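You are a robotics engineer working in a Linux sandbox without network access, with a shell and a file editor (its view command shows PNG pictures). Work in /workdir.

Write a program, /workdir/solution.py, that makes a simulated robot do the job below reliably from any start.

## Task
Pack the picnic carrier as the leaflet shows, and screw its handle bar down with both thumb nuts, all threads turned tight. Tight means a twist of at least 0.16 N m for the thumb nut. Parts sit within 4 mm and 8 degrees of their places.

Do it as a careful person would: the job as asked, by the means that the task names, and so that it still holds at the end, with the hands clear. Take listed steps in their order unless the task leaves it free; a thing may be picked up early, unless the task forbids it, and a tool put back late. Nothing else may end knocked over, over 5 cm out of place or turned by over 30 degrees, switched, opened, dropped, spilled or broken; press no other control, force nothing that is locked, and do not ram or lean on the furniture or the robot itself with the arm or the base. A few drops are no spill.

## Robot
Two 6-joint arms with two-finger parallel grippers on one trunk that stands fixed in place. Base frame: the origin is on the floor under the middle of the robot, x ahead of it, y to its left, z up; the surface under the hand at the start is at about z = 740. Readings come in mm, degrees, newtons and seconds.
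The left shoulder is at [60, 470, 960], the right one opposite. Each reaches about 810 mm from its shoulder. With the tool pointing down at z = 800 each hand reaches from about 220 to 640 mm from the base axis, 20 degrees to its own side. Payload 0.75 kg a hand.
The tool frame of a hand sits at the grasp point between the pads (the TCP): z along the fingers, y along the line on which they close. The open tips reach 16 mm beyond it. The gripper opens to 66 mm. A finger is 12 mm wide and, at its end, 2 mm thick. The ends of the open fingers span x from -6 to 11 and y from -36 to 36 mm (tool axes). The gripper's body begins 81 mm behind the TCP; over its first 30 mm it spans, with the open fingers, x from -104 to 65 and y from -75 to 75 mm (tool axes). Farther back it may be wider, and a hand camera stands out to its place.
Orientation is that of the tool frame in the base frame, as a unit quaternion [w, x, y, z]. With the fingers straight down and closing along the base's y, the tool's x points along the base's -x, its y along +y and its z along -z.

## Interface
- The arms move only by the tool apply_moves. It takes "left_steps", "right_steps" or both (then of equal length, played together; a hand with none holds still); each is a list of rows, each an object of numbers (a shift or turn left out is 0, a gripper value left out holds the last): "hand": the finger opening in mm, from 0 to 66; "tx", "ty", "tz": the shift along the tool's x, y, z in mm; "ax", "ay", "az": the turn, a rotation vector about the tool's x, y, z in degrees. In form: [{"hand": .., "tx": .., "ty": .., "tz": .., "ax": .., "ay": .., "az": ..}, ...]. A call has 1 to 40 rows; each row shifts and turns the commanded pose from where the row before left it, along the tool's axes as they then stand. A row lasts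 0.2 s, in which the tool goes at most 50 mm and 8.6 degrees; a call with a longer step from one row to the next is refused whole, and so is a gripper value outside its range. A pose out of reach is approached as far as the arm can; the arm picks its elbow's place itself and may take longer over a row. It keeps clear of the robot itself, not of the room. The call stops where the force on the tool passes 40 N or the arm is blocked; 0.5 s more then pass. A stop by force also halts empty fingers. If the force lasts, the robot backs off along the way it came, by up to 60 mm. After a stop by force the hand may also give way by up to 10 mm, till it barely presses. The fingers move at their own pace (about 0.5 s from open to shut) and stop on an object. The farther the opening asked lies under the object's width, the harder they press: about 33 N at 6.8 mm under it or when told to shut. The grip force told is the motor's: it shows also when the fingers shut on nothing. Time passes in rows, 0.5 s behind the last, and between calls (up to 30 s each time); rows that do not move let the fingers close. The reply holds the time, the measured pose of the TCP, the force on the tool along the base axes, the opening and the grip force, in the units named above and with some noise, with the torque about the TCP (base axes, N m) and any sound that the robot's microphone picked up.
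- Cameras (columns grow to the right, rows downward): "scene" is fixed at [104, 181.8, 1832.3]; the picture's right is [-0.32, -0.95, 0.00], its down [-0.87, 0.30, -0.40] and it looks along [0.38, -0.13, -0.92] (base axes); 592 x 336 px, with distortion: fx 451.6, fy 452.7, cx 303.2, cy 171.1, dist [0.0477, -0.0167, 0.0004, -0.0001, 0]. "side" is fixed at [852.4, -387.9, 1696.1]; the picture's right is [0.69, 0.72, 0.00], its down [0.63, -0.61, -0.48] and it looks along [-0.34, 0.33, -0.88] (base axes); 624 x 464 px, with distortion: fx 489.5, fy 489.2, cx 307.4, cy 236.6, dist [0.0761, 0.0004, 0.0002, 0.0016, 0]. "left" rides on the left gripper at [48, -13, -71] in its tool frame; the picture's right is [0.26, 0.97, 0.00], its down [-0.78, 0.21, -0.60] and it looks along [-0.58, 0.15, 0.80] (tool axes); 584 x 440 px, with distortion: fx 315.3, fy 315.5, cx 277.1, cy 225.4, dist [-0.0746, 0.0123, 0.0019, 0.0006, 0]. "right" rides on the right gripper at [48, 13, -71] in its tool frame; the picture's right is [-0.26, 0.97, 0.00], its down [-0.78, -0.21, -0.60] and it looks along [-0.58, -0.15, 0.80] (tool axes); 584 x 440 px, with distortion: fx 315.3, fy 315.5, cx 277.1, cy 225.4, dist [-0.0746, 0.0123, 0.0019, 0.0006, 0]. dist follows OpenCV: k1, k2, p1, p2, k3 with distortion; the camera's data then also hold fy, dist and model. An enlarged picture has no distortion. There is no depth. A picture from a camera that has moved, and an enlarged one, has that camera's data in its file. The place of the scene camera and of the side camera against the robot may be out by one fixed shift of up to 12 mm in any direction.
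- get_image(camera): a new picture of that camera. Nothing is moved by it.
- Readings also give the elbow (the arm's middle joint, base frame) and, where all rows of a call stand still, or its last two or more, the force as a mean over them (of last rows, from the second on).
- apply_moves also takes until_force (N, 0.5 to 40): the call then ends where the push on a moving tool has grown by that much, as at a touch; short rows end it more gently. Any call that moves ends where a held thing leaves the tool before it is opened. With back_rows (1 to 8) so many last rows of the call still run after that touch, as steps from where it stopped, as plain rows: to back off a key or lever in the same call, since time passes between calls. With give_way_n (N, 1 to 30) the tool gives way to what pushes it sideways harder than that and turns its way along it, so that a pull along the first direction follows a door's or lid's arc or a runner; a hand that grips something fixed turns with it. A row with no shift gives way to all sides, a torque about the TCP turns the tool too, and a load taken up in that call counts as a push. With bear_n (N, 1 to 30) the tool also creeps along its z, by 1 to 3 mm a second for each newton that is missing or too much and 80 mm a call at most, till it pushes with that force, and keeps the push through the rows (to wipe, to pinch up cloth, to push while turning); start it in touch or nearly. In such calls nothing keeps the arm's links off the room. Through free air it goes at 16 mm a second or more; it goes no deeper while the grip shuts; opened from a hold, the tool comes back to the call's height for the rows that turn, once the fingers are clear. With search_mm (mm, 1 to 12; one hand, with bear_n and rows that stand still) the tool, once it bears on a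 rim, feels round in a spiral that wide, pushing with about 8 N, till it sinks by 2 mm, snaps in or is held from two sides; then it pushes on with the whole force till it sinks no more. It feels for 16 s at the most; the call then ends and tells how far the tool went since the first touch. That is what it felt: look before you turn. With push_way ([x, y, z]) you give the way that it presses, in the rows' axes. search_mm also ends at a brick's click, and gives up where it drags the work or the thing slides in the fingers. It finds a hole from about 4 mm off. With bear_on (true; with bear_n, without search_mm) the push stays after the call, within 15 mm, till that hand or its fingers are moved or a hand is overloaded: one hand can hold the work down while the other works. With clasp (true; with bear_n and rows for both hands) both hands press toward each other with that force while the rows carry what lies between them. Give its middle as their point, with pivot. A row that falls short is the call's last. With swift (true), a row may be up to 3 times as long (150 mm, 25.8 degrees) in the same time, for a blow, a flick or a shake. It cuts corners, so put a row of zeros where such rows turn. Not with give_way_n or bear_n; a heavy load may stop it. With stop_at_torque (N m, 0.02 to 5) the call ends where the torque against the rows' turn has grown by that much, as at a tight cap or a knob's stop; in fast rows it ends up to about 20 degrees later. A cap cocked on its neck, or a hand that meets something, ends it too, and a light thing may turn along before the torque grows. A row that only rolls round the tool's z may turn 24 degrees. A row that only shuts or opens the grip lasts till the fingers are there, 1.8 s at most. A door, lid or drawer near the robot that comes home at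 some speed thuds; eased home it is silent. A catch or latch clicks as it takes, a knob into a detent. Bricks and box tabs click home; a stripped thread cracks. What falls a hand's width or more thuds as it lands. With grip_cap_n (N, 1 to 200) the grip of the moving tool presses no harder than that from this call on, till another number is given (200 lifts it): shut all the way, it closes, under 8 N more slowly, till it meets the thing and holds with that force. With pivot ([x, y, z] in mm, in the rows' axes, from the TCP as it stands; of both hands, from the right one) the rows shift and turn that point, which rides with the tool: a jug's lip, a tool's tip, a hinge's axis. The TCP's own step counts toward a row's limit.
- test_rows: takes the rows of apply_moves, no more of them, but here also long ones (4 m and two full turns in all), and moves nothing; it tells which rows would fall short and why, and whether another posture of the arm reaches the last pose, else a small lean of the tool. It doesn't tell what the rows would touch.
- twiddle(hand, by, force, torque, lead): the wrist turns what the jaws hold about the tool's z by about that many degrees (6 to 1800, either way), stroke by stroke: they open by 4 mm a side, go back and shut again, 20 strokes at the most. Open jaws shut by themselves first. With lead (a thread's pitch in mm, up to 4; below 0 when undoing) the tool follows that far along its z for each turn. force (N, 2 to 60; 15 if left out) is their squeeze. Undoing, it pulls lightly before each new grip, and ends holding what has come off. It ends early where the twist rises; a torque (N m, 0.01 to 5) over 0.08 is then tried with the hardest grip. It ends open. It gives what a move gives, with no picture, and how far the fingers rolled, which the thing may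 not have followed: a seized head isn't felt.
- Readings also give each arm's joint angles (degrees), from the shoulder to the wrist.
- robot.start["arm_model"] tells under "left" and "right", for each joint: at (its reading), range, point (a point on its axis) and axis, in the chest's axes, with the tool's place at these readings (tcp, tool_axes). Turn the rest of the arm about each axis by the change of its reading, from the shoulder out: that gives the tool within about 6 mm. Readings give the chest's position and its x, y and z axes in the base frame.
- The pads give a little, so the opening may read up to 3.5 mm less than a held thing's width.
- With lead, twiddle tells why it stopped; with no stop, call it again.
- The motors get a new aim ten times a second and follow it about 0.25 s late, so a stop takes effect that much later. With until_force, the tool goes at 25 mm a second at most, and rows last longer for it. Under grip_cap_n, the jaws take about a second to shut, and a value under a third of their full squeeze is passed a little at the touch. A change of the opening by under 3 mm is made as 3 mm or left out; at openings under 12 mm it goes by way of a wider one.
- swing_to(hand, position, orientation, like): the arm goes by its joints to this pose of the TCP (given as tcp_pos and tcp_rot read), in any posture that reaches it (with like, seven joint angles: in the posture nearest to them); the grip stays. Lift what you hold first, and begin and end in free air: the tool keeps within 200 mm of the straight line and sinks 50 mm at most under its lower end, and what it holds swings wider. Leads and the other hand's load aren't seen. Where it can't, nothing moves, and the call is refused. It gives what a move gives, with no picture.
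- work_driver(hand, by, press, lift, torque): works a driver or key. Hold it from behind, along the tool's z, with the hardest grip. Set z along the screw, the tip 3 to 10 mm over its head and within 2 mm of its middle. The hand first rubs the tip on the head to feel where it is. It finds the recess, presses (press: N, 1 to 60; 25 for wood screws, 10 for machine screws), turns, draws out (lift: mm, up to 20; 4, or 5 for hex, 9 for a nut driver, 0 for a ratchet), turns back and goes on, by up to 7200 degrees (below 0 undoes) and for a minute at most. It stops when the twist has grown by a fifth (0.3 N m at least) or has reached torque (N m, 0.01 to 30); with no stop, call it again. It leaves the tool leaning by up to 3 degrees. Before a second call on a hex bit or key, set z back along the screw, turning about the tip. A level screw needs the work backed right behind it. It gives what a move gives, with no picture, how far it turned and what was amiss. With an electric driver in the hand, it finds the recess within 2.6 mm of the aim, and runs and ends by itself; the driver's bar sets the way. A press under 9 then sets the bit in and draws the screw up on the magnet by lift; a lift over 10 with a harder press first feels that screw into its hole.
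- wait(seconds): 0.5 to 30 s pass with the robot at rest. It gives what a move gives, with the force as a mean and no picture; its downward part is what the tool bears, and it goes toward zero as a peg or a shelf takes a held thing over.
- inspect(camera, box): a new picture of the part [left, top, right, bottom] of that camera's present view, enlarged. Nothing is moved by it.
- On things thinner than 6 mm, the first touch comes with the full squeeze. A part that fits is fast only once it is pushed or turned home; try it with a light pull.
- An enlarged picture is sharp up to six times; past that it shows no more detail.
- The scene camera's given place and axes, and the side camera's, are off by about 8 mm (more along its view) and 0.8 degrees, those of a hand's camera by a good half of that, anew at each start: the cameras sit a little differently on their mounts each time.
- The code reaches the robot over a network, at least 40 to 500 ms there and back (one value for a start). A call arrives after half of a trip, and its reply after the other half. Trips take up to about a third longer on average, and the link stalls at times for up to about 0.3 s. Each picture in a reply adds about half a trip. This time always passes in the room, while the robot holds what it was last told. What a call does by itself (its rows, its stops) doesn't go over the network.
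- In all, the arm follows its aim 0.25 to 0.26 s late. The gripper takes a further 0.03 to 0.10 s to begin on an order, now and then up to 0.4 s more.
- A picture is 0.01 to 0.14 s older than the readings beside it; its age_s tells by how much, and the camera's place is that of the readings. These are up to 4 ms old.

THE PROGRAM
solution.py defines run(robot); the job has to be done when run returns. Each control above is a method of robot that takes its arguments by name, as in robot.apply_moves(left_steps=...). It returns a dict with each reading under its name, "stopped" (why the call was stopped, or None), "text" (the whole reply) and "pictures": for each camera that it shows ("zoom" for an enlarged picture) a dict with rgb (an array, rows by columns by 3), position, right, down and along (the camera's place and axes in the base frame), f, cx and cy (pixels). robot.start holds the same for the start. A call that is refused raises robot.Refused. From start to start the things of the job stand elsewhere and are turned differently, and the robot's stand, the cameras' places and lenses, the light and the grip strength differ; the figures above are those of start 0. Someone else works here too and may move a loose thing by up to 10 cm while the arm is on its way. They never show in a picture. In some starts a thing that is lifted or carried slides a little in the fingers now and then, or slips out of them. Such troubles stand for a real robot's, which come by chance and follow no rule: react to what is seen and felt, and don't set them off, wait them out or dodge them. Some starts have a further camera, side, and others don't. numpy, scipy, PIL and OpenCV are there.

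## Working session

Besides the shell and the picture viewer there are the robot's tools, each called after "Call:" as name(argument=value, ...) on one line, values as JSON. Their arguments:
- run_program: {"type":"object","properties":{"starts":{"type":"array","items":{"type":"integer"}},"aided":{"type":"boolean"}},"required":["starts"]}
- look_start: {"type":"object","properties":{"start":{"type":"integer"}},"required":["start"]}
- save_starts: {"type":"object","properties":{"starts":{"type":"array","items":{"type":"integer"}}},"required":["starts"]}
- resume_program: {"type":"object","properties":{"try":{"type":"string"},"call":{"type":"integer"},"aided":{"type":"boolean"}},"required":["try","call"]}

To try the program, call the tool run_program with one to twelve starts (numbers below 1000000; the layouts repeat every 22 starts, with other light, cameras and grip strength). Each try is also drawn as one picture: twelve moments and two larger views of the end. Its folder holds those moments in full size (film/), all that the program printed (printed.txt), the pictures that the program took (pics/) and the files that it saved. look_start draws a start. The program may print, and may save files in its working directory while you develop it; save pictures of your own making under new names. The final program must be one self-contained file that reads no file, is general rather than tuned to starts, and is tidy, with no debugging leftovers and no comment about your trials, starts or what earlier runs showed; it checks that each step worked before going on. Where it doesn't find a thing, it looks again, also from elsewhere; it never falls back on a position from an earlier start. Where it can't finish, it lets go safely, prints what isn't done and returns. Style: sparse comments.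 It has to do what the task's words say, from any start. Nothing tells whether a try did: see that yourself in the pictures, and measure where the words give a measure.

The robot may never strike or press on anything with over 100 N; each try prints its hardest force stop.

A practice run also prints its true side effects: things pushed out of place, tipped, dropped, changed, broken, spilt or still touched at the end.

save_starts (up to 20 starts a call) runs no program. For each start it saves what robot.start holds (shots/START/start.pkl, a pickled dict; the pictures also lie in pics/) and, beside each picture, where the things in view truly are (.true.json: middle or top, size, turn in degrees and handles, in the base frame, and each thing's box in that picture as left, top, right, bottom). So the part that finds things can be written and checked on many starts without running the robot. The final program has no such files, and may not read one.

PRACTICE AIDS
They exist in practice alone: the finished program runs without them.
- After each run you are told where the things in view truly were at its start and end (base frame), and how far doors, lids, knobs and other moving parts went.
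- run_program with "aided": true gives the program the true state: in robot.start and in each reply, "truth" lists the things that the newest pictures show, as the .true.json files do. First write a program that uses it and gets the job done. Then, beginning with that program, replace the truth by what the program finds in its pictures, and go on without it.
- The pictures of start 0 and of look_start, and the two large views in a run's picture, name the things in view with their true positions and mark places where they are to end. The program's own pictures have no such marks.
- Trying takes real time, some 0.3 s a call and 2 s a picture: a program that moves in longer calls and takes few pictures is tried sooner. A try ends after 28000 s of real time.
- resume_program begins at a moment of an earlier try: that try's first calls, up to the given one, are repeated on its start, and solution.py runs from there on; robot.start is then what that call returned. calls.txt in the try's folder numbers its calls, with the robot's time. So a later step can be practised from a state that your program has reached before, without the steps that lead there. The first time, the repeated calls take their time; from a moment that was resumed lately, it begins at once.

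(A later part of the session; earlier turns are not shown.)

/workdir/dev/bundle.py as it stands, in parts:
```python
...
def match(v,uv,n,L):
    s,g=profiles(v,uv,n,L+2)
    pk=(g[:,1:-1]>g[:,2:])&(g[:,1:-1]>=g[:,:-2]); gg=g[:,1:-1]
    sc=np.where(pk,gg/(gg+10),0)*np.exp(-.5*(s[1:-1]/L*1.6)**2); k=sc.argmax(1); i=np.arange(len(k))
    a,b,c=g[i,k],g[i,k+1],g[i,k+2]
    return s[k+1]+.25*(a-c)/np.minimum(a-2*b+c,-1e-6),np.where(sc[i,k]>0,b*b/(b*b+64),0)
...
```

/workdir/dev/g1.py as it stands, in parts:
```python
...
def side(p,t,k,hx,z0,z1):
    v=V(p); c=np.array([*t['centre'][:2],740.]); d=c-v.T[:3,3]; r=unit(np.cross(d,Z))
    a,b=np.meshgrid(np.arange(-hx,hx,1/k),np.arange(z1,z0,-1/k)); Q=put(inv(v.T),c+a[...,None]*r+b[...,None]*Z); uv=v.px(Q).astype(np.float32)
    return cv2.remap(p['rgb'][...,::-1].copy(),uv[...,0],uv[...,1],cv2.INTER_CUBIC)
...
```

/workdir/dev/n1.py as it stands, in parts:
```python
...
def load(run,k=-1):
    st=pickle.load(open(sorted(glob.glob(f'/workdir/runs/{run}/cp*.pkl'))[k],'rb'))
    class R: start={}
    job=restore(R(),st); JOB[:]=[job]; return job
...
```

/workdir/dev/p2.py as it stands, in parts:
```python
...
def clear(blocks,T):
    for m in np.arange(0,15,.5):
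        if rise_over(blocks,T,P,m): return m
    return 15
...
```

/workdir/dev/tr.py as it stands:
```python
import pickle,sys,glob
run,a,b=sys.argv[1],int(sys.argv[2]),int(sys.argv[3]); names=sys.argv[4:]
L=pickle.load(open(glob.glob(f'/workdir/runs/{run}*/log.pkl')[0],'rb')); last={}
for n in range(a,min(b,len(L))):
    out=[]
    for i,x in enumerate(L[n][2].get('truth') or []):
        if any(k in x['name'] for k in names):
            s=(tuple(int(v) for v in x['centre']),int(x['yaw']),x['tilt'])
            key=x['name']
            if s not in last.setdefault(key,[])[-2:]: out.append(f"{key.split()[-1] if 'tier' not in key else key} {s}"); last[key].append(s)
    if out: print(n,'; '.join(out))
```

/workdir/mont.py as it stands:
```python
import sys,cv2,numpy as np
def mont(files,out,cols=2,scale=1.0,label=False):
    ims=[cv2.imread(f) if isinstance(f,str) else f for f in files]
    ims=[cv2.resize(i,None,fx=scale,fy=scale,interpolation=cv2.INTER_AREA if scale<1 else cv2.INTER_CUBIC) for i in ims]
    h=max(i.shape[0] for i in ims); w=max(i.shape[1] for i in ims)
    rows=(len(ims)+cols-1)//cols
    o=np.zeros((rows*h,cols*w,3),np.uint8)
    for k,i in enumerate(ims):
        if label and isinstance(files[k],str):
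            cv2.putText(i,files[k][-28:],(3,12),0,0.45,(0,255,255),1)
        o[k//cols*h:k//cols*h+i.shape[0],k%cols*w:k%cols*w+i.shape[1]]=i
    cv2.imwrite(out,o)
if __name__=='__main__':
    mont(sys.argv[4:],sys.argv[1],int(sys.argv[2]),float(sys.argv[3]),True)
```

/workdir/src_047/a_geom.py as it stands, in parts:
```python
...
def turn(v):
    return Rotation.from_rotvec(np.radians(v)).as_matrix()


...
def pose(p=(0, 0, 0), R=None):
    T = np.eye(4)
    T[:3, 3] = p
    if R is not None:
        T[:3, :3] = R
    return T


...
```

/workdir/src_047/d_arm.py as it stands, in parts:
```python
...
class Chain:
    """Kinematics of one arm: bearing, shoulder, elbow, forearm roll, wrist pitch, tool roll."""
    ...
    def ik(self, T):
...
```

```bash
cd /workdir && cat > dev/aim2.py <<'EOF'
exec(open('/workdir/dev/off.py').read())
def P(p,q): return pose(p,Rotation.from_quat([*q[1:],q[0]]).as_matrix())
def series(r,side):
    L=pickle.load(open(f'/workdir/runs/{r}/log.pkl','rb')); st=L[0][2]; ch=Chain(st['arm_model'][side],st['chest position']); aim=None; out=[]
    for n,(name,k,rep) in enumerate(L):
        if name=='swing_to' and k['hand']==side: aim=P(k['position'],k['orientation']); path=[aim]
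        elif name=='apply_moves' and side+'_steps' in k:
            path=[]
            for row in k[side+'_steps']:
                aim=aim@pose([row.get(x,0) for x in('tx','ty','tz')],turn(np.array([row.get(x,0.) for x in('ax','ay','az')]))); path.append(aim)
        else: continue
        read=P(rep[side+'_tcp_pos'],rep[side+'_tcp_rot'])
        q=ch.ik(read)
        out.append((n,q,ch.ik(np.array(path)),ch.sag(q),bool(rep['stopped'])))
        if rep['stopped']: aim=read
    return out
if __name__=='__main__':
    np.set_printoptions(precision=2,suppress=True,linewidth=200,formatter={'float':'{:6.2f}'.format})
    last=None
    for n,q,path,sag,_ in series(sys.argv[1],sys.argv[2]):
        if int(sys.argv[3])<=n<=int(sys.argv[4]): print(n,f'{len(path):2d}','dq',(q-last)[:3],'cmd-q+sag',(path[-1]-q+sag)[:3],'q',q[:3])
        last=q
EOF
python3 dev/aim2.py 052_start96 left 533 566;  python3 dev/aim2.py 052_start96 left 690 700
```

```text
533  2 dq [ -0.00   0.02  -0.04] cmd-q+sag [  0.19   0.20   0.59] q [-38.66  44.14  96.28]
534 17 dq [-18.07  15.50 -66.40] cmd-q+sag [ -0.29  -0.50   2.01] q [-56.72  59.64  29.88]
536  3 dq [  0.32  -0.16   5.17] cmd-q+sag [  0.06  -2.03   2.69] q [-56.40  59.48  35.05]
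537  3 dq [ -0.28  -0.03   1.90] cmd-q+sag [ -0.33  -1.83   2.14] q [-56.68  59.45  36.95]
539  3 dq [  0.02  -0.25   0.86] cmd-q+sag [  0.27  -1.49   1.79] q [-56.65  59.20  37.80]
540  1 dq [  0.04   0.04   0.26] cmd-q+sag [  0.26  -1.53   1.53] q [-56.61  59.25  38.06]
541  1 dq [  0.04  -0.11   0.19] cmd-q+sag [  0.23  -1.42   1.34] q [-56.57  59.13  38.25]
542  1 dq [  0.02   0.06  -0.11] cmd-q+sag [  0.20  -0.09   1.45] q [-56.55  59.19  38.14]
543  1 dq [ -0.01   0.01   0.12] cmd-q+sag [  0.19  -0.10   1.33] q [-56.56  59.21  38.26]
544  1 dq [  0.10   0.09  -0.16] cmd-q+sag [  0.08  -0.20   1.49] q [-56.46  59.29  38.10]
545 40 dq [ -0.31   0.44   0.70] cmd-q+sag [ -0.22  -0.09   2.33] q [-56.77  59.73  38.81]
546  3 dq [ -0.04   0.08   0.08] cmd-q+sag [ -0.18  -0.12   2.35] q [-56.81  59.81  38.89]
547  6 dq [  0.24   0.27   0.90] cmd-q+sag [  0.14  -0.07   2.10] q [-56.57  60.08  39.79]
549  7 dq [  0.00  -0.51  -2.63] cmd-q+sag [  0.12  -1.85   1.27] q [-56.57  59.57  37.17]
550  1 dq [ -0.01   0.05  -0.35] cmd-q+sag [  0.19  -1.78   1.91] q [-56.57  59.63  36.82]
552  3 dq [  0.04  -0.32   0.97] cmd-q+sag [  0.08  -2.03   2.64] q [-56.53  59.30  37.79]
553  1 dq [ -0.07  -0.14   0.30] cmd-q+sag [ -0.45  -1.89   2.33] q [-56.60  59.17  38.09]
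554  1 dq [ -0.01   0.03  -0.08] cmd-q+sag [ -0.45  -1.92   2.41] q [-56.60  59.19  38.01]
555  1 dq [ -0.20  -0.12   0.37] cmd-q+sag [ -0.25  -1.80   2.04] q [-56.81  59.07  38.39]
556  1 dq [  0.14   0.06  -0.20] cmd-q+sag [  0.27  -1.86   2.24] q [-56.67  59.13  38.19]
557  1 dq [  0.05  -0.01  -0.01] cmd-q+sag [  0.25  -1.85   2.25] q [-56.62  59.12  38.18]
558  1 dq [  0.01  -0.03   0.02] cmd-q+sag [  0.25  -1.81   2.23] q [-56.61  59.08  38.20]
559  1 dq [  0.01   0.08  -0.17] cmd-q+sag [  0.25  -1.89   2.40] q [-56.60  59.16  38.03]
560  1 dq [ -0.05  -0.10   0.16] cmd-q+sag [  0.29  -1.79   2.24] q [-56.65  59.06  38.18]
561  1 dq [  0.04  -0.11   0.16] cmd-q+sag [  0.27  -1.69   2.08] q [-56.61  58.95  38.34]
562  1 dq [  0.05  -0.01  -0.02] cmd-q+sag [  0.22  -1.68   2.11] q [-56.56  58.94  38.32]
563  1 dq [ -0.05   0.03  -0.13] cmd-q+sag [ -0.32  -1.71   2.24] q [-56.60  58.98  38.18]
564 40 dq [ -0.08   0.50   1.05] cmd-q+sag [ -0.23  -0.27   2.71] q [-56.68  59.48  39.23]
565  3 dq [ -0.06  -0.01   0.24] cmd-q+sag [ -0.17  -0.21   2.57] q [-56.74  59.47  39.48]
690  2 dq [  0.00   0.00   0.00] cmd-q+sag [ -0.12   0.94  -0.29] q [-39.35  70.54  42.30]
691 11 dq [-17.39 -11.99  -9.77] cmd-q+sag [ -0.12  -0.71   0.21] q [-56.74  58.55  32.53]
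693  7 dq [  0.21   0.73   5.04] cmd-q+sag [  0.32   1.23  -0.24] q [-56.54  59.28  37.56]
695  3 dq [ -0.01   0.39  -0.04] cmd-q+sag [  0.33   1.11   0.04] q [-56.55  59.67  37.52]
696  1 dq [ -0.01  -0.04   0.29] cmd-q+sag [  0.33   1.19  -0.19] q [-56.56  59.63  37.81]
697  1 dq [  0.00   0.28  -0.37] cmd-q+sag [  0.33   0.97  -0.60] q [-56.55  59.91  37.44]
698 40 dq [  0.06   0.48   1.48] cmd-q+sag [  0.28   0.96   0.28] q [-56.50  60.40  38.92]
699  3 dq [  0.02   0.10   0.04] cmd-q+sag [  0.26   0.90   0.34] q [-56.48  60.50  38.96]
700  3 dq [ -0.04   0.06   1.32] cmd-q+sag [ -0.26   1.15  -0.32] q [-56.52  60.56  40.28]
```

```bash
cd /workdir && cat > /tmp/q.py <<'EOF'
exec(open('/workdir/dev/aim2.py').read().split("if __name__")[0])
np.set_printoptions(precision=1,suppress=True,linewidth=200)
S=series('052_start96','left')
for n,q,path,sag,_ in S:
    if n in (534,691): print(n,path[:,2],path[:,1],path[:,5], sep='\n')
L=pickle.load(open('/workdir/runs/052_start96/log.pkl','rb'))
print(L[534][2]['text'][:1500].split('truth')[0])
print([n for n,(a,k,r) in enumerate(L) if a=='swing_to' and k['hand']=='left'])
for n,q,path,sag,_ in S:
    if 380<n<534 and len(path)>3: print(n,(path[-1]-q+sag),q,path[:,2].min().round(1))
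EOF
python3 /tmp/q.py; sed -n '/^def route/,/^def /p;/^def within_reach/,/^def /p;/^def timed/,$p' src/f_plan.py
```

```text
534
[96.2 95.9 94.7 92.7 89.1 82.9 76.6 70.3 64.  57.7 55.8 49.5 43.2 40.3 35.5 32.1 31.2]
[40.8 37.  32.3 28.2 25.3 24.6 26.6 30.6 34.6 38.4 41.8 45.5 49.1 52.2 55.4 57.3 57.8]
[ -62.8  -65.2  -68.2  -71.   -74.3  -79.1  -83.7  -89.6  -95.7 -101.9 -105.7 -112.6 -119.9 -125.8 -134.3 -141.4 -143.8]
691
[41.7 40.7 39.  35.5 33.7 32.  29.4 24.1 27.6 30.8 32.1]
[67.8 65.1 62.1 60.9 62.8 61.4 60.5 60.3 58.8 57.1 56.5]
[-119.6 -120.8 -122.3 -125.5 -129.5 -131.1 -132.8 -136.2 -139.9 -142.8 -143.8]
time: 1054.1
left_tcp_pos: [374.6, -64.3, 927.6]
left_tcp_rot: [-0.101, -0.684, 0.712, -0.124]
left_ft_force: [-10.3, 16.5, -2.8]
left_wrist_torque: [-0.1, -0.02, -0.07]
left_finger_gap: 39.9
left_finger_force: 16.5
left_joint angles: [56.8, 48.4, 0.0, 41.1, 9.0, 74.4, 143.2]
left_elbow: [205.1, 249.0, 1113.8]
right_tcp_pos: [85.2, -225.2, 1130.9]
right_tcp_rot: [-0.01, 0.932, -0.361, 0.023]
right_ft_force: [-0.3, 4.1, 1.5]
right_wrist_torque: [-0.02, 0.01, -0.13]
right_finger_gap: 65.5
right_finger_force: 0.0
right_joint angles: [86.5, -20.1, 0.0, 96.9, -3.0, 103.0, -51.8]
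right_elbow: [56.9, -517.1, 1262.0]
left joints allow a turn about the tool's z of: [310.0, -30.0]
chest position: [0.0, -0.1, 959.8]
chest axes: [[1.0, 0.0, 0.0], [0.0, 1.0, 0.0], [0.0, 0.0, 1.0]]
[1, 166, 169, 662, 833, 856]
381 [ 0.2 -0.3  1.3 -0.2 -0.7 -0.3] [ -44.3   45.8   46.3  -24.6   88.1 -107.8] 47.0
384 [-0.5 -0.3  2.2  0.4 -1.  -0. ] [-58.1  47.9  42.9   2.5  89.  -86.5] 43.6
386 [ 0.4 -0.9  1.2  0.  -0.3  0.3] [-26.4  18.3 112.1   2.8  48.7 -68.8] 45.1
388 [ 0.4  0.2  1.2  0.  -0.5  0.3] [-23.5  28.2 113.7   2.6  38.2 -66. ] 112.9
390 [ 0.5  0.1  1.1 -0.1 -0.7 -0.1] [-23.5  32.4 114.1   2.9  33.8 -66.3] 114.5
393 [-0.3 -0.4  1.3  0.2 -0.8 -0.6] [-58.1  48.4  40.2   2.5  91.8 -86.6] 40.9
395 [ 0.2 -1.9  2.  -0.  -0.9  0. ] [-57.7  48.1  49.4   2.2  81.9 -86.4] 42.0
400 [-0.4  0.   1.7  0.1 -0.6  0.1] [-57.9  48.6  52.1   2.4  78.6 -86.5] 51.5
408 [-0.5 -2.   1.5  0.2 -0.9 -0.4] [-58.   48.   40.9   2.5  89.9 -86.8] 41.8
411 [ 0.1 -1.2  1.3  0.1 -0.4  0. ] [-52.2  -4.8  95.4  -0.1  62.1  45.9] 42.5
414 [-0.5  0.1  0.3  0.3 -0.3 -0.7] [-61.5  28.6  58.4   1.1  81.5 -75.7] 58.0
417 [ 0.2 -0.1  1.  -0.3 -0.7  0.7] [-34.2  41.6  45.9 -26.4  92.6 121.9] 46.3
420 [-1.2 -0.9  1.1  0.4  0.  -1.2] [-85.9  -8.6  86.1   2.4 102.   50.7] 48.2
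526 [ 0.3  0.2  1.2 -0.3 -0.6  0.3] [-37.2  33.5  93.9 -20.3  58.3 -67.6] 85.6
528 [-0.2  0.5  0.9 -0.5 -0.4  0.7] [-39.1  40.3  96.8 -23.5  48.7 -64.6] 94.8
531 [ 0.3  0.4  0.4 -0.6 -0.6  0.9] [-38.8  43.9  96.5 -25.2  45.8 -62.2] 96.5
def within_reach(arm, T):
    """Joint positions for the tool poses. Where the hand would fall short, it leans outwards about the foot of its load."""
    q, axis = arm.joints(T), unit(np.cross(T[:, :3, 3] - arm.shoulder, Z))
    foot = pose(arm.load.held[:3, 3]) if arm.load else np.eye(4)
    for lean in np.arange(1, 50, 1.0):
        short = (q[:, 2] < arm.LOW[2]) | (q[:, 4] > arm.HIGH[4])
        if not short.any():
            break
        leaning = T[short] @ foot
        leaning[:, :3, :3] = turn(lean * axis[short]) @ leaning[:, :3, :3]
        q[short] = arm.joints(leaning @ inv(foot))
    return q


def route(arm, goal, points, gap, margin=18.0):
def route(arm, goal, points, gap, margin=18.0):
    """Joint positions that lead up, over all the points and down to the joint position goal."""
    start, ends = arm.q, [arm.T, arm.tool(goal)]
    count = int(np.abs(goal - start).max() / 4 + norm((ends[1] - ends[0])[:2, 3]) / 20) + 2
    across = arm.tool(np.linspace(start, goal, count))
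    across[:, 2, 3] = np.linspace(ends[0][2, 3], ends[1][2, 3], count)
    slope = 25 * np.abs(np.subtract.outer(np.arange(count), np.arange(count))).clip(1) - 25
    for _ in range(4):
        rises = np.array([rise_of(arm, q, gap, points, margin, arm.load) for q in within_reach(arm, across)])
        if rises.max() < 2:
            break
        across[:, 2, 3] = (across[:, 2, 3] + rises - slope).max(1)
    legs = [np.linspace(a, b, int(abs(a[2, 3] - b[2, 3]) / 10) + 2) for a, b in ((ends[0], across[0]), (across[-1], ends[1]))]
    return within_reach(arm, np.concatenate([legs[0], across, legs[1]]))


def timed(arm, path, speed):
def timed(arm, path, speed):
    """The path cut into rows, with gentle ends."""
    T = arm.tool(path)
    length = np.maximum(norm(np.diff(T[:, :3, 3], axis=0), axis=1), (np.abs(np.diff(path, axis=0)) * [6, 6, 6, 6, 6, 4]).max(1))
    along = np.r_[0, np.cumsum(length + 1e-6)]
    pace = np.ones(max(int(np.ceil(along[-1] / (0.2 * speed))), 1))
    pace = np.convolve(pace, [1, 2, 1])
    stops = np.cumsum(pace) / pace.sum() * along[-1]
    return np.array([np.interp(stops, along, joint) for joint in path.T]).T
```

```bash
cd /workdir && cat > /tmp/q.py <<'EOF'
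exec(open('/workdir/dev/aim2.py').read().split("if __name__")[0])
np.set_printoptions(precision=1,suppress=True,linewidth=200,formatter={'float':'{:5.1f}'.format})
S=series('052_start96','left')
for n,q,path,sag,_ in S:
    if 165<n<384 and len(path)>7: print(n,(path[-1]-q+sag),'q3',q[2].round(),'min',path.min(0)[[1,2,3,4,5]],'max',path.max(0)[[2,3,4,5]])
EOF
python3 /tmp/q.py
```

```text
170 [ -0.2  -0.4   0.4  -0.0   0.3   0.4] q3 86.0 min [ -9.3  52.1  -0.2  62.2  17.4] max [ 86.1   2.7 102.4  50.4]
191 [  0.2   0.7  -0.4   0.1  -0.4  -0.2] q3 58.0 min [ -7.5  56.7   3.4  49.3 -67.0] max [ 87.0  33.2 100.7  47.9]
198 [  0.3   0.9   0.0  -0.4   0.5   0.3] q3 50.0 min [ 63.6  40.6 -29.3  49.3 -60.3] max [ 49.4  30.9  69.5 106.7]
207 [ -0.1  -0.6   0.5  -0.2   0.1  -0.3] q3 90.0 min [  8.1  49.0 -29.4  62.2 -48.2] max [ 89.4 -25.7  72.3 100.4]
209 [ -0.3   0.5  -0.1   0.6  -0.2   0.4] q3 67.0 min [ 10.1  65.9 -23.4  63.6 -44.0] max [ 87.5  35.0  75.0  68.2]
211 [  0.1   1.1  -1.0  -0.6   0.6   0.2] q3 35.0 min [ 34.4  33.1 -26.4  76.1  71.0] max [ 64.3  32.6  94.9 143.6]
213 [ -0.4  -0.2   0.3   0.2   0.3  -0.4] q3 86.0 min [ -9.1  36.1 -25.3  92.2  49.3] max [ 85.7   2.6 102.8 141.2]
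221 [  0.2   1.1  -1.2  -0.1   0.7  -0.3] q3 36.0 min [ -6.9  34.1   2.6  79.8 -59.9] max [ 85.9   2.7 101.6  47.0]
223 [  0.2  -0.9  -0.2  -0.1   0.3   0.4] q3 37.0 min [ 59.9  31.4   2.1  81.0 -56.8] max [ 35.8   2.7  84.9 116.9]
235 [  0.1   0.2   0.1   0.1   0.3  -0.4] q3 24.0 min [ 52.5  21.9   1.9  70.9 -59.7] max [ 42.9   3.0  94.9 115.1]
237 [  0.2   0.2   0.2  -0.0  -0.2  -0.2] q3 35.0 min [ 53.7  24.5   3.0  77.9 -60.0] max [ 36.3   3.3  93.8 -59.7]
247 [ -0.4   0.4   0.7  -0.1  -0.1   0.4] q3 37.0 min [ 65.7  36.0   2.7  74.5 -60.6] max [ 37.6   2.7  75.5 -58.5]
257 [  0.1  -1.1   0.8  -0.1   0.0   0.1] q3 53.0 min [ 28.5  32.8  -0.0  83.7 -56.7] max [ 53.1   2.8  90.7  92.8]
260 [ -0.4   0.3   0.3   0.2  -0.2  -0.6] q3 44.0 min [ 29.9  43.9   0.3  87.8 -104.6] max [ 52.3   6.7  90.6  89.7]
263 [  0.1  -1.3   1.0  -0.2  -0.2   0.1] q3 69.0 min [ 26.3  45.2  -1.1  79.0 -101.4] max [ 69.2   6.3  87.6 -14.0]
266 [ -0.7  -0.7   0.4   0.0   0.3   0.1] q3 87.0 min [ -9.7  70.2  -0.7  79.9 -11.4] max [ 86.4   2.8 102.5  49.9]
291 [  0.1   0.2   0.6  -0.2  -0.2  -0.5] q3 29.0 min [ -7.8  28.7   2.6  84.0 -60.1] max [ 86.0   2.8 101.3  47.5]
293 [  0.6  -1.1   0.8  -0.1   0.2   0.8] q3 107.0 min [ 18.8  29.7   2.1  52.3 -56.9] max [107.6   2.5  87.7 112.5]
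302 [ -0.2   0.1   0.3   0.1  -0.2  -0.4] q3 24.0 min [ 28.3  21.7   2.5  38.2 -60.2] max [111.4   3.2  96.1 110.9]
304 [ -0.2  -0.3   1.3   0.1  -0.6  -0.0] q3 31.0 min [ 55.0  24.3   3.0  83.8 -60.3] max [ 32.4   3.3  94.3 -59.5]
313 [ -0.3   0.0   1.9   0.1  -0.6   0.1] q3 35.0 min [ 62.0  34.3   2.9  79.3 -60.9] max [ 36.1   2.9  80.5 -58.8]
320 [ -0.2  -0.1   1.5  -0.0  -0.4   0.2] q3 37.0 min [ 61.1  35.8   2.8  78.2 -60.7] max [ 38.0   2.8  79.5 -58.5]
330 [  0.1  -1.3   1.1  -0.0  -0.3  -0.0] q3 71.0 min [ 24.5  28.4  -0.0  75.3 -57.8] max [ 71.2   2.7  88.2 -14.2]
333 [  0.2  -0.2   0.7  -0.2  -0.2   0.4] q3 44.0 min [ 26.0  44.4 -17.8  75.9 -11.8] max [ 69.9  -0.3  99.0 108.0]
336 [ -0.2  -0.1   1.4  -0.2  -0.5  -0.5] q3 47.0 min [ 34.7  44.6 -23.0  86.8 -87.2] max [ 48.3 -17.7  99.1 105.0]
340 [ -0.4  -1.4   1.4   0.3  -0.3   0.2] q3 58.0 min [ 40.2  48.5 -23.0  78.4 -103.6] max [ 59.2   2.7  85.5  28.0]
342 [  0.3   0.0   1.6   0.1  -0.5   0.5] q3 63.0 min [ 39.5  52.5   2.5  69.0  30.0] max [ 64.4   2.8  85.0 108.6]
356 [ -0.3  -2.1   2.0   0.1  -0.9  -0.9] q3 49.0 min [ 39.1  46.1   2.8  57.7  27.4] max [ 68.7   2.9  89.9 106.0]
358 [ -0.4  -0.1   1.5   0.2  -0.5  -0.7] q3 61.0 min [ 39.6  49.8   2.9  74.0  26.8] max [ 61.9   3.3  88.1  27.7]
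366 [  0.2   0.0   1.3   0.2  -0.2  -0.1] q3 63.0 min [ 42.9  62.2   3.3  71.1  26.0] max [ 63.7   3.3  72.3  28.3]
374 [ -0.0  -1.5   1.0   0.1  -0.7  -0.7] q3 45.0 min [ 33.6  45.8  -0.3  81.5 -59.1] max [ 55.3   3.2  93.6  24.1]
377 [  0.0  -1.2   1.1   0.5  -0.2  -0.3] q3 97.0 min [ -4.5  46.9  -2.2  54.1 -56.3] max [ 97.3  -0.4  92.7 104.1]
380 [  0.1  -0.1   1.0  -0.2  -0.6  -0.2] q3 52.0 min [ -2.7  52.1 -22.8  54.2 -88.9] max [ 96.2  -2.6  83.8 101.2]
```

```bash
cd /workdir && cat > /tmp/q.py <<'EOF'
exec(open('/workdir/dev/aim2.py').read().split("if __name__")[0])
rows=[]
for r in sorted(glob.glob('/workdir/runs/052*')+glob.glob('/workdir/runs/043*')):
    r=os.path.basename(r); L=pickle.load(open(f'/workdir/runs/{r}/log.pkl','rb'))
    for side in('left','right'):
        low=99; acc=[]; 
        def flush():
            if len(acc)>=4: rows.append((round(low,1),round(float(np.median(acc)),2),len(acc),r[-2:]+side[0]))
            acc.clear()
        for n,q,path,sag,stop in series(r,side):
            if L[n][0]=='swing_to' or stop: flush(); low=99; continue
            m=path[:,2].min()
            if m<min(low,32): flush(); low=m
            elif 30<q[2]<62 and len(path)>2: acc.append((path[-1]-q+sag)[2])
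        flush()
for x in sorted(rows):
    if x[0]<33: print(x,end=' ')
print(); print(np.percentile([x[1] for x in rows if x[0]>33],[0,10,50,90,100]))
EOF
python3 /tmp/q.py | sed 's/np.float64//g' | fold -w 220
```

```text
((17.2), -0.66, 5, '81r') ((20.0), 1.31, 48, '97l') ((20.7), -0.48, 26, '57l') ((20.8), -0.23, 23, '95r') ((21.1), -0.81, 22, '90l') ((21.1), -0.31, 28, '57l') ((21.1), -0.26, 53, '69r') ((21.1), -0.09, 26, '88r') ((21.1
), 0.13, 4, '70r') ((21.1), 0.16, 29, '94l') ((21.1), 0.6, 28, '73l') ((21.2), -0.61, 42, '76l') ((21.2), -0.23, 48, '93r') ((21.2), -0.07, 25, '89l') ((21.2), 0.08, 12, '67r') ((21.2), 0.58, 5, '72r') ((21.3), -0.52, 12
, '89r') ((21.3), -0.36, 29, '66l') ((21.3), -0.08, 38, '76r') ((21.3), -0.06, 41, '93l') ((21.3), 0.03, 18, '62l') ((21.3), 0.23, 31, '97l') ((21.4), -0.46, 11, '66l') ((21.4), -0.1, 45, '98l') ((21.4), 0.33, 39, '69l')
 ((21.5), -0.34, 8, '95r') ((21.5), 0.15, 15, '66r') ((21.5), 0.6, 27, '71r') ((21.5), 1.1, 29, '71r') ((21.6), 0.26, 17, '94l') ((21.6), 0.37, 6, '63l') ((21.6), 1.07, 22, '90l') ((21.7), -0.22, 18, '94l') ((21.7), 0.46
, 66, '91r') ((21.7), 0.72, 6, '70l') ((21.7), 2.37, 60, '96l') ((21.8), -0.06, 15, '81r') ((21.8), 0.07, 38, '88l') ((21.8), 0.27, 33, '73r') ((21.9), -0.12, 8, '72r') ((21.9), 0.47, 6, '90l') ((21.9), 0.7, 52, '99r') (
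(21.9), 0.73, 7, '96l') ((22.0), -0.08, 5, '88r') ((22.0), 0.72, 4, '89r') ((22.0), 0.85, 4, '81l') ((22.2), -0.62, 4, '92r') ((22.2), -0.17, 11, '69l') ((22.2), -0.0, 22, '92r') ((22.2), 0.41, 30, '72r') ((22.2), 0.62, 
85, '72l') ((22.2), 1.31, 57, '57r') ((22.3), -0.17, 13, '63l') ((22.3), -0.02, 7, '71l') ((22.3), 0.03, 6, '62l') ((22.3), 0.28, 5, '81l') ((22.4), 0.1, 7, '81l') ((22.5), 0.16, 27, '71l') ((22.6), -0.25, 26, '93r') ((2
2.6), 0.64, 27, '62r') ((22.7), -0.49, 22, '96l') ((22.7), -0.4, 9, '92l') ((22.7), 0.82, 23, '63r') ((22.8), 0.11, 6, '71l') ((22.9), 0.26, 12, '71r') ((23.1), 0.13, 4, '62r') ((23.4), -0.51, 5, '92r') ((23.4), -0.13, 1
0, '95r') ((23.4), 0.05, 30, '95l') ((23.4), 0.75, 29, '67l') ((23.6), 0.25, 7, '70l') ((23.8), 0.18, 12, '94r') ((23.9), -0.41, 5, '73r') ((24.1), 0.27, 4, '70r') ((24.1), 1.37, 5, '63r') ((24.3), -0.11, 5, '70r') ((24.
6), -0.44, 6, '94r') ((24.7), 0.5, 24, '63r') ((24.7), 1.19, 6, '89l') ((24.9), 0.41, 23, '98r') ((25.0), -0.67, 13, '94r') ((25.3), 0.08, 33, '81l') ((25.4), 0.05, 15, '62l') ((25.4), 0.69, 31, '70r') ((25.6), 0.08, 7, 
'99r') ((25.6), 0.35, 19, '96r') ((26.0), -0.1, 33, '62r') ((26.3), 0.57, 12, '89l') ((26.4), 0.07, 21, '81r') ((26.5), 0.38, 59, '97r') ((26.6), 0.51, 28, '92r') ((27.0), -0.07, 9, '69l') ((27.3), 0.0, 9, '96l') ((27.3)
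, 0.32, 4, '57r') ((27.4), 1.04, 9, '66r') ((27.8), -0.23, 5, '72r') ((28.3), -0.69, 7, '94r') ((28.7), -0.1, 22, '89r') ((28.8), 0.07, 17, '67l') ((29.2), -0.21, 5, '97l') ((29.4), -0.3, 13, '66l') ((29.4), 0.77, 4, '71
r') ((29.5), -0.21, 5, '73l') ((29.6), -0.44, 7, '89l') ((29.6), -0.4, 9, '89r') ((29.6), 0.11, 17, '57r') ((29.6), 0.2, 28, '70r') ((29.7), 0.53, 4, '57r') ((29.9), 1.04, 15, '99l') ((30.0), 1.13, 36, '91l') ((30.1), -0
.28, 27, '92r') ((30.1), 0.26, 4, '98l') ((30.4), -0.52, 6, '97l') ((30.6), -0.09, 30, '72r') ((30.6), -0.08, 11, '98l') ((30.6), 0.1, 6, '99l') ((30.7), -0.34, 6, '96r') ((30.9), -0.4, 11, '76r') ((31.1), 0.16, 14, '67r
') ((31.2), -0.27, 6, '72r') ((31.2), -0.26, 15, '88l') ((31.6), 0.34, 12, '57l') ((31.8), 0.13, 5, '92r') ((31.8), 0.34, 16, '91l') 
[-0.68 -0.49 -0.13  0.25  0.68]
```

```bash
cd /workdir && python3 dev/aim2.py 052_start96 left 286 316; python3 - <<'EOF'
import pickle,re,glob,collections
c=collections.Counter()
for r in glob.glob('/workdir/runs/052*'):
    L=pickle.load(open(r+'/log.pkl','rb'))
    for n,(a,k,rep) in enumerate(L):
        for l in rep['text'].split('\n'):
            if not re.match(r'(time|left_|right_|chest|truth|(left|right) joints allow)',l):
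                key=re.sub(r'[-\d.]+','#',l)[:150]; c[key]+=1
                if r.endswith('96') and 286<n<316 and a=='apply_moves': print(n,l[:200])
for k,v in c.most_common(25): print(v,k)
EOF
awk '$1>=280 && $1<=325' runs/052_start96/trace.txt | cut -c1-120 | grep -v 'register\|carrier\|EXAM'
```

```text
291 26 dq [ 25.45  72.22 -57.86] cmd-q+sag [  0.11   0.23   0.59] q [-61.04  63.59  28.71]
293 20 dq [ 68.37 -42.96  78.50] cmd-q+sag [  0.56  -1.10   0.84] q [  7.33  20.63 107.21]
295  5 dq [ -2.06   7.45   4.07] cmd-q+sag [  0.14   0.13   0.80] q [  5.27  28.08 111.28]
296  1 dq [  0.53  -0.19  -0.11] cmd-q+sag [  0.37  -1.12   0.17] q [  5.80  27.88 111.17]
298  7 dq [ -0.50   4.05   0.50] cmd-q+sag [  0.24   0.09   0.92] q [  5.30  31.93 111.66]
299  1 dq [  0.45  -0.21   0.03] cmd-q+sag [  0.35  -1.06   0.89] q [  5.75  31.72 111.69]
300  2 dq [  0.00  -0.02   0.01] cmd-q+sag [  0.35  -1.05   0.88] q [  5.75  31.70 111.70]
301  2 dq [  0.00  -0.03   0.02] cmd-q+sag [  0.35  -1.02   0.86] q [  5.75  31.68 111.72]
302 22 dq [-66.86  24.07 -87.51] cmd-q+sag [ -0.19   0.15   0.26] q [-61.10  55.74  24.22]
304 15 dq [  0.08   9.96   6.57] cmd-q+sag [ -0.21  -0.34   1.28] q [-61.02  65.71  30.78]
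305  2 dq [  0.02  -0.13   1.30] cmd-q+sag [ -0.23  -1.41   2.00] q [-61.01  65.58  32.08]
307  3 dq [  0.23  -0.03   1.28] cmd-q+sag [  0.19  -1.95   2.34] q [-60.78  65.54  33.36]
308  1 dq [ -0.18  -0.17   0.70] cmd-q+sag [ -0.26  -1.85   1.64] q [-60.96  65.37  34.06]
309  1 dq [ -0.01  -0.06   0.11] cmd-q+sag [ -0.23  -1.78   1.53] q [-60.97  65.31  34.17]
310  1 dq [  0.06  -0.03   0.20] cmd-q+sag [  0.29  -1.75   1.32] q [-60.92  65.28  34.38]
311  1 dq [  0.10  -0.09   0.11] cmd-q+sag [  0.18  -1.67   1.21] q [-60.81  65.19  34.49]
312  1 dq [ -0.05  -0.01   0.03] cmd-q+sag [ -0.39  -1.66   1.18] q [-60.86  65.18  34.52]
313 25 dq [ -0.16   0.17  -0.01] cmd-q+sag [ -0.26   0.00   1.94] q [-61.01  65.35  34.51]
315  3 dq [ -0.20  -0.14  -0.51] cmd-q+sag [ -0.14  -1.75   0.65] q [-61.21  65.21  34.00]
316  1 dq [  0.28  -0.42   0.76] cmd-q+sag [  0.22  -1.79   1.55] q [-60.93  64.79  34.76]
2041 taken
618 # times; it has an f, cx and cy of its own
13 stopped in row # (right hand): the torque grew by the amount asked; the commanded pose is now the measured one
11 stopped in row # (left hand): the torque grew by the amount asked; the commanded pose is now the measured one
4 stopped in row # (right hand): the held thing left the tool; the commanded pose is now the measured one
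3 stopped in row # (left hand): the held thing left the tool; the commanded pose is now the measured one
1 heard: thud
281   aligned [ 0.16 -0.27 40.59 -0.13  0.01 -0.05]
282   wiggled 32 [-0.07  0.17 33.38  0.02  0.   -0.03]
284   held 0.71 250 [ 0.05 -0.03 -0.95  0.2   0.    0.05] gap 2.70
284   bottom [-0.91  0.17  0.21  0.13  0.36 -0.1 ]
285   centred [ 0.4  -0.55  0.97 -0.12 -0.11 -0.13]
289 RESULT divider 0.61 0.73 [-0.37 -0.59  1.18  0.   -0.06  0.06]
289 fetch white tier 0.65 0 [341.87  27.41]
294 spot white tier 0.54 0.74 [ 0.12  1.01  0.63 -0.    0.01 -0.06] 0.85
297   near white tier 0.48 0.79 0.53 337 [ 0.04 -0.07  1.08 -0.08 -0.01 -0.  ]
301 took white tier left tilt 0.00 gap 4.20 [ 0.06 -0.19  0.51  0.08  0.16 -0.23] q [  6.  32. 112.   2.  37. 111.]
303   held 0.74 168 [-0.16  0.36  0.32  0.74 -0.14  0.12] gap 4.20
306   held 0.70 166 [-0.25  0.4  -0.06  0.25 -0.14  0.12] gap 4.20
312   aligned [-0.4   0.69  5.22  0.14  0.3  -0.09]
313   wiggled -1.80 [ 1.68 -3.63  2.83 -0.66 -0.51 -0.05]
314   held 0.77 163 [-0.3   0.2  -0.51 -0.03 -0.04 -0.02] gap 4.20
314   bottom [ 3.66  1.65  3.4   0.42 -0.47  0.09]
317   held 0.77 163 [-0.34  0.1  -0.85  0.17 -0.05 -0.02] gap 4.20
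319   aligned [-1.18  2.22  6.21  0.22  0.04 -0.02]
320   wiggled -1.80 [-0.14 -0.4  -0.22 -0.35 -0.31 -0.08]
322   held 0.79 164 [-0.34  0.05 -1.02  0.11 -0.2  -0.01] gap 4.20
322   bottom [ 1.23  0.44  0.41  0.49 -0.37 -0.16]
325   centred [ 1.97  1.17  2.91  0.12 -0.3  -0.12]
```

```bash
cd /workdir && cat > /tmp/q.py <<'EOF'
exec(open('/workdir/dev/aim2.py').read().split("if __name__")[0])
def c(e): return np.sqrt(350**2+390**2+2*350*390*np.cos(np.radians(e)))
for r,side in (('052_start96','left'),('052_start97','left'),('043_start57','right')):
    L=pickle.load(open(f'/workdir/runs/{r}/log.pkl','rb')); out=[]
    for n,q,path,sag,stop in series(r,side):
        if L[n][0]=='swing_to' or stop: out.append(f'|S{n}|'); continue
        if len(path)>4 and q[2]<75:
            d=path[-1,2]-path[-4,2]
            if abs(d)>0.8: out.append(f'{n}:{c(q[2])-c(path[-1,2]+sag[2]-.35*np.sign(d)):.1f}'+(f'[{path[:,2].min():.0f}]' if path[:,2].min()<30 else ''))
            elif path[:,2].min()<30: out.append(f'{n}[{path[:,2].min():.0f}]')
        elif path[:,2].min()<30: out.append(f'{n}[{path[:,2].min():.0f}]')
    print(r,' '.join(out[:95]))
EOF
python3 /tmp/q.py | fold -w 220
```

```text
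052_start96 |S1| 15:-0.4 19:-0.3 21:1.2[27] 100:0.7 102:0.3 119:0.3 162:0.6 164:0.5 |S166| 167:0.8 |S169| 191:-0.1 193:0.3 198:-0.8 204:0.1 209:0.8 211:-1.3 221:-1.7 225:0.4 235[22] 237[25] 254:0.6 257:1.3 263:2.3 291:1.
5[29] 293[30] 302[22] 304[24] 327:1.6[27] 328[27] 330:3.0[28] 333:2.6 340:3.4 342:4.3 344:4.6 356:4.6 358:3.7 371:4.1 374:3.5 380:3.9 384:4.5 393:3.8 395:4.4 408:4.2 414:2.0 534:4.1 547:3.9 549:3.4 584:4.5 586:5.7 589:5.
5 605:6.2 622:7.0 624:6.8 627:6.6 645:8.0 661:10.1[28] |S662| 663:-0.1[23] 669:-0.0 675:-0.6 684:-1.2 691:-0.3[24] 693:-1.2 706:-2.0[29] 707[29] 712:-1.1 748:-1.0 750:-1.2 755:-0.9 759:-0.6 765:-0.7 771:-1.2 |S831| |S833
| 854:0.4 |S856|
052_start97 |S1| 17:1.4 19:-0.0[29] 140:-1.3 141:-0.9 143:1.1 145:0.3 148:2.4 150:1.7[29] 151[30] 152[30] 154:1.2[29] |S155| 156:0.3 158:-0.5 210:0.9 212:1.1[29] 222:0.9 224[29] 226:-1.6 231:-1.2[21] 233[22] 246:-2.1 249
:-1.2 252:-2.7 285:-1.7 296:-1.5[23] 298:-0.2[24] 310:-1.1 313:2.2 316:-0.3 319:-0.9 322:1.5 324:-0.5 333:1.8 335:-0.4 349:-0.1 355:-1.6 361:4.4 373:3.5[28] 375:-0.2[28] 389:-0.2 392:0.4 449:-1.0 451:0.8 453:-1.6 460:-0.
8[22] 462:-2.6[20] 463[22] 465[22] 466[23] 467[23] 468[22] 469[22] 470[22] 471[22] 472[24] 474[24] 475[24] 476:1.0[22] 477[22] 479[24] 557:-0.5 671:4.9 674:4.6 675:4.3 681:5.5 684:3.0 685:5.1 696:4.7 699:4.1 700:4.5 706:
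5.9 709:3.1 710:5.0 753:4.5 757:4.0 769:2.6 776:2.8 782:2.7 |S861| |S863| 867:-1.8 889:-0.7 |S891|
043_start57 |S2| 26:-0.8 28:-1.1 32:0.7 34:-3.7 95:-2.5 99:0.2[29] 174:1.2[27] 176:0.3[28] 185:-0.5 328:0.6[22] 330[25] 339:-0.8 344:-0.5 355:-0.0[25] 357:2.3[26] 370:-1.2 373:1.2 375:2.4 377:1.2 389:1.2[28] 391:1.9[30] 
393:0.5 396[22] 398[24] 413:1.0[28] 414[28] 416[29] 426:1.5 443:3.1 446:2.6 448:1.0 460:4.8 501:2.6 524:4.5 624:3.9 |S625| 626:-1.4 632:1.1 658:-2.3 666:1.5[30] 672:0.6 678:1.5 680:-0.7 681:-2.2[30] 685:-0.6 700:0.9 704:
2.4 706:0.6 731:0.6 744:0.5 749:-0.3 756:0.0 762:0.9 |S831| |S833| 836:3.6 870:0.8 |S872|
```

```bash
cd /workdir && awk '$1>=566 && $1<=700' runs/052_start97/trace.txt | grep -v 'register\|carrier\|EXAM' | uniq | cut -c1-150 | head -50; python3 dev/tr.py 052_start97 570 700 'handle bar' 'thumb nut' | head -24; ls runs/052_start97 | grep 'o059\|o06[0-5]' | tr '\n' ' '
```

```text
568 spot bar 0.52 0.75 [-2.75  0.41 -0.06  0.    0.01 -0.2 ] 1.01
570   near bar 0.49 0.78 1.01 309 [-0.02  0.27 -0.1   0.06  0.12 -0.07]
573 took bar right tilt 10.00 gap 10.00 [0.45 0.5  0.87 0.01 0.12 0.34] q [16. 54. 66.  5. 50. -6.]
574 STOP right stopped in row 12 (right hand): the held thing left the tool; the commanded pose is now the measured one
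574 AGAIN the bar slipped from the hand
586 search bar 0.25 [471.96 -81.19 740.  ] 0.00
586   leads [(0.25, [472.0, -81.0, 740.0], 0), (0.32, [443.0, -81.0, 883.0], 22)]
595   study bar 0.19 [473.23 -90.08 746.69] 4.32
595 searched
595 put right bar 4.32 6.35 0 18.03
597 spot bar 0.11 0.21 [ 0.56  0.11  0.15 -0.05 -0.05 -0.37] 1.00
597 AGAIN the bar is not as it was
609 search bar 0.25 [471.82 -81.14 740.  ] 0.00
609   leads [(0.25, [472.0, -81.0, 740.0], 0), (0.24, [442.0, -78.0, 880.0], 21)]
618   study bar 0.20 [467.97 -97.59 748.35] 6.75
618 searched
618 put right bar 6.75 5.21 0 18.03
620 spot bar 0.11 0.20 [ 1.25 -0.63  0.09 -0.12  0.1  -0.4 ] 0.98
620 AGAIN the bar is not as it was
632 search bar 0.26 [471.97 -81.03 740.  ] 0.00
632   leads [(0.26, [472.0, -81.0, 740.0], 0), (0.32, [443.0, -82.0, 878.0], 21)]
642   study bar 0.23 [ 455.09 -128.43  751.65] 11.60
642 searched
642 put right bar 11.60 5.15 0 18.03
644 spot bar 0.22 0.44 [-0.67  0.12 -0.26  0.03  0.97 -0.31] 0.97
647   near bar 0.21 0.43 0.98 290 [ 0.36 -0.19  0.05  0.03  0.06  0.11]
653 took bar right tilt 18.03 gap 10.50 [-0.24  0.13 -0.6   0.15 -0.03  0.02] q [ 29.  68.  40.  28.  87. -47.]
655   held 0.38 182 [ -2.35   0.57   1.51 -67.78  -2.57  14.67] gap 10.50
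655 AGAIN the bar has swung in the fingers
659   held 0.59 206 [ -3.36   0.14  -2.22 -11.15  -1.11   5.67] gap 10.30
661   down [-0.97 -1.11 -0.24  0.16 -0.15  0.01]
666 spot bar 0.40 0.58 [ 0.34 -1.01 -0.07 -0.    0.   -0.08] 1.01
687 fetch bar 0.84 0 [383.65 -18.53]
690 spot bar 0.51 0.73 [  44.41   -0.09    0.     -0.     -0.   -179.95] 1.00
690 AGAIN the bar stands elsewhere
570 bar ((576, -303, 765), -158, 0); nut ((408, 183, 748), -86, 0); nut ((344, -355, 748), 89, 0)
574 bar ((473, -81, 775), -104, 12)
652 bar ((473, -81, 777), -108, 24)
654 bar ((551, -134, 790), -124, 12)
656 bar ((549, -135, 813), -124, 12)
657 bar ((549, -136, 810), -125, 12)
658 bar ((571, -274, 800), 180, 57)
660 bar ((570, -268, 769), 180, 1)
661 bar ((571, -267, 765), 180, 0)
o0595_5study.jpg o0595_6study.jpg o0595_7study.jpg o0595_8search.jpg o0597_9spot.jpg o0609_0reg.jpg o0618_1study.jpg o0618_2study.jpg o0618_3study.jpg o0618_4search.jpg o0620_5spot.jpg o0632_6reg.jpg o0642_0search.jpg o0642_7study.jpg o0642_8study.jpg o0642_9study.jpg o0644_1spot.jpg o0647_2near.jpg o0655_3held.jpg o0659_4held.jpg 
```

```bash
cd /workdir && python3 mont.py /tmp/m.jpg 3 0.8 runs/052_start97/o0595_5study.jpg runs/052_start97/o0595_6study.jpg runs/052_start97/o0597_9spot.jpg runs/052_start97/o0642_7study.jpg runs/052_start97/o0644_1spot.jpg runs/052_start97/o0655_3held.jpg; cat src/c_wfinder.py
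```

```text
def mosaic(wide, views):
    """Enlarged parts of a wide view as one view, exposed alike."""
    whole, f = copy.copy(views[0]), views[0].f[0]
    whole.middle = np.max([view.middle * f / view.f for view in views], 0)
    whole.size = (whole.middle + np.max([(view.size - view.middle) * f / view.f for view in views], 0)).astype(int) - 1
    whole.rgb = np.zeros((*whole.size[::-1], 3), np.float32)
    for view in views:
        k, uv = f / view.f[0], np.mgrid[0.1:0.9:20j, 0.1:0.9:20j].T * view.size
        rays = put(wide.T, 1e3 * np.dstack([(uv - view.middle) / view.f, np.ones((20, 20))]))
        gain = np.float32(np.median((wide.colours(wide.pixels(rays)) + 1) / (view.colours(uv) + 1), (0, 1)))
        cv2.warpAffine(view.rgb * gain, np.c_[k * np.eye(2), whole.middle - k * view.middle], tuple(whole.size), whole.rgb,
                       borderMode=cv2.BORDER_TRANSPARENT)
    return whole


def grid(low, high, step):
    """Points on the table."""
    return np.mgrid[low[0]:high[0]:step, low[1]:high[1]:step, TABLE:TABLE + 1].reshape(3, -1).T


def tones(rgb):
    L = np.log(rgb + 8)
    return np.stack([L.mean(-1), L[..., 0] - L[..., 1], L[..., 2] - L[..., 1]], -1)


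def sample(image, uv, outside):
    u, v = np.moveaxis(np.round(uv).astype(int), -1, 0)
    inside = (u >= 0) & (u < image.shape[1]) & (v >= 0) & (v < image.shape[0])
    return np.where(inside, image[v * inside, u * inside] / 255, outside)


class Finder:
    """Looks for things in a view by their colours and edges."""

    def __init__(self, view):
        self.view, self.maps = view, {}
        P = grid(*DESK, 10)
        P = P[view.inside(view.pixels(P))]
        u, v = view.pixels(P[view.unhidden(P, view.bodies)]).astype(int).T
        seen = tones(view.rgb[v, u])
        self.wood = np.median(np.vstack([WOOD] * 5 + [seen[(np.abs(seen - WOOD) < [0.7, 0.15, 0.2]).all(1)]]), 0)

    def likeness(self, colour, rgb):
        seen = tones(rgb) - np.float32(self.wood)
        return np.max([weight * np.exp(-0.25 * (((seen - middle) / spread) ** 2).sum(-1))
                       for weight, (middle, spread) in zip((1, 0.7, 0.7), np.float32(COLOURS[colour]))], 0)

    def paint(self, thing, T):
        """How well the colours agree with the thing standing at T."""
        agree = []
        for colour, P in thing.marks.items():
            P = put(T, P)
            P = P[self.view.inside(self.view.pixels(P))]
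            P = P[self.view.unhidden(P, self.view.bodies)]
            if len(P):
                agree.append(self.likeness(colour, self.view.colours(self.view.pixels(P)[None])[0]).mean())
        return np.mean(agree) if agree else 0.0

    def map(self, key, slack):
        """Where a colour, or an edge across one of six directions, shows within slack pixels."""
        if (key, slack) not in self.maps:
            rgb = cv2.GaussianBlur(self.view.rgb, None, 0.9)
            if key in COLOURS:
                merit = np.vstack([self.likeness(key, strip) for strip in np.array_split(rgb, 16)])
            else:
                c, s = np.cos(key * np.pi / 6), np.sin(key * np.pi / 6)
                across, along = (norm(cv2.filter2D(rgb, -1, np.array([[0, -y, 0], [-x, 0, x], [0, y, 0]]) / 2), axis=2)
                                 for x, y in ((c, s), (-s, c)))
                merit = np.maximum(across - along, 0)
                merit /= merit + 6
            merit = cv2.GaussianBlur(cv2.dilate(merit, np.ones((2 * slack + 1,) * 2)), None, 0.3 + slack / 2)
            self.maps[key, slack] = np.uint8(merit * 255 + 0.5)
        return self.maps[key, slack]

    def candidates(self, thing, stance, low, high, yaws=None, ground=None):
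        """Rough poses in this stance, each with its likeness, on the table or at the heights that ground tells."""
        if yaws is None and abs(stance[2, 2]) > 0.5:
            yaws = np.arange(0, thing.shape.period or 1, 6 if thing.shape.period == 90 else 4)
        view, radius = self.view, max(thing.radius, stance[0, 2] * thing.height / 2)
        step = np.clip(radius / 12, 2.5, 9)
        spots = grid(low, high, step)
        if ground:
            spots[:, 2] = ground(spots)
        spots = spots[view.inside(view.pixels(spots), -0.1 * view.size[0])]
        if not len(spots):
            return []
        slack = int(round(0.6 * step * view.f[0] / np.median(norm(spots - view.T[:3, 3], axis=1))))
        found = []
        for yaw in range(0, 360, 10) if yaws is None else yaws:
            T = level((0, 0, 0), yaw) @ stance
            paint = np.mean([sample(self.map(colour, slack), view.pixels(spots[:, None] + put(T, P)), 0.4).mean(1)
                             for colour, P in thing.marks.items()], 0)
            found.append(np.c_[spots, np.full(len(spots), yaw), paint][paint > 0.45])
        found = np.vstack(found)
        found = found[found[:, 4] > 0.7 * found[:, 4].max(initial=0)]
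        cells = np.unique(np.c_[found[:, :2] // 90, found[:, 3]], axis=0, return_inverse=True)[1].ravel()
        for cell in range(cells.max(initial=-1) + 1):
            rows = found[cells == cell]
            middle = rows[:, :3].mean(0)
            T = level(middle, rows[0, 3]) @ stance
            P, D, _ = thing.shape.edges(put(inv(T), view.T[:3, 3]), max(radius / 8, 4))
            keep = view.unhidden(put(T, P), [(thing.shape, T, -0.15)])
            n = view.across(T, P[keep], D[keep])[1]
            ways = np.round(np.arctan2(n[:, 1], n[:, 0]) * 6 / np.pi).astype(int) % 6
            uv = view.pixels(rows[:, None, :3] + put(T, P[keep]) - middle)
            found[cells == cell, 4] *= sum(sample(self.map(k, slack), uv[:, ways == k], 0.3).sum(1) for k in range(6)) / max(len(n), 1)
        best = []
        while len(found) and len(best) < 6:
            row = found[found[:, 4].argmax()]
            best.append((row[4], level(row[:3], row[3]) @ stance))
            found = found[(norm(found[:, :2] - row[:2], axis=1) > radius / 2) | (np.abs(wrap(found[:, 3] - row[3])) > 30)]
        return best

    def rate(self, thing, fit, expected=False):
        """Give the fit its merit. Where the thing is expected, its edges count even in poor light."""
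        bare = copy.copy(self.view)
        bare.bodies, bare.size = [], bare.size * 10
        fit.shown = fit.count / max(len(bare.outline(thing.shape, fit.T)[0]), 1)
        fit.merit = fit.score * max(self.paint(thing, fit.T), 0.5 * expected) * min(fit.shown / 0.6, 1)
        return fit

    def fits(self, thing, starts, doubt):
        fits = [self.rate(thing, Fit([(self.view, thing.shape)], T, doubt, None, WIDE)) for _, T in starts]
        return sorted(fits, key=lambda fit: -fit.merit)

    def find(self, thing, low, high, doubt, yaws=None, allowed=lambda T: True):
        """The best fit of the thing resting on the table, or None."""
        starts = [start for S in stances(thing.kind)[:3 if thing.shaken else 1] for start in self.candidates(thing, S, low, high, yaws)]
        return next((fit for fit in self.fits(thing, starts, doubt) if fit.merit > 0.2 and allowed(fit.T)), None)

    def adrift(self, thing, low, high, ground):
        """Fits of the thing lying anyhow, on others or leaning on them, the best first."""
        starts = []
        for S in stances(thing.kind):
            ways = range(0, 360, 60) if abs(S[2, 2]) > 0.5 else (90, 270)
            middle = pose(Z * thing.height / 2)
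            S = shifted(S, -put(S, middle[:3, 3]) * [1, 1, 0])
            leans = [S] + [S @ middle @ pose(R=turn(22 * spin(2, float(way)) @ X)) @ inv(middle) for way in ways]
            starts += sorted((start for lean in leans for start in self.candidates(thing, lean, low, high, None, ground)),
                             key=lambda start: -start[0])[:16]
        return self.fits(thing, starts, ADRIFT)


def consensus(finders, thing, start):
    """The merit and the pose of a fit in several views at once. Each view is allowed its own small error."""
    T = Fit([(finder.view, thing.shape) for finder in finders], start, ADRIFT, None, WIDE).T
    fits = [finder.rate(thing, Fit([(finder.view, thing.shape)], T, np.full(6, 0.5), None, WIDE[4:])) for finder in finders]
    consensus.fits = fits #D
    return sum(fit.merit for fit in fits) / max(sum(min(fit.shown / 0.6, 1) for fit in fits), 2), T
```

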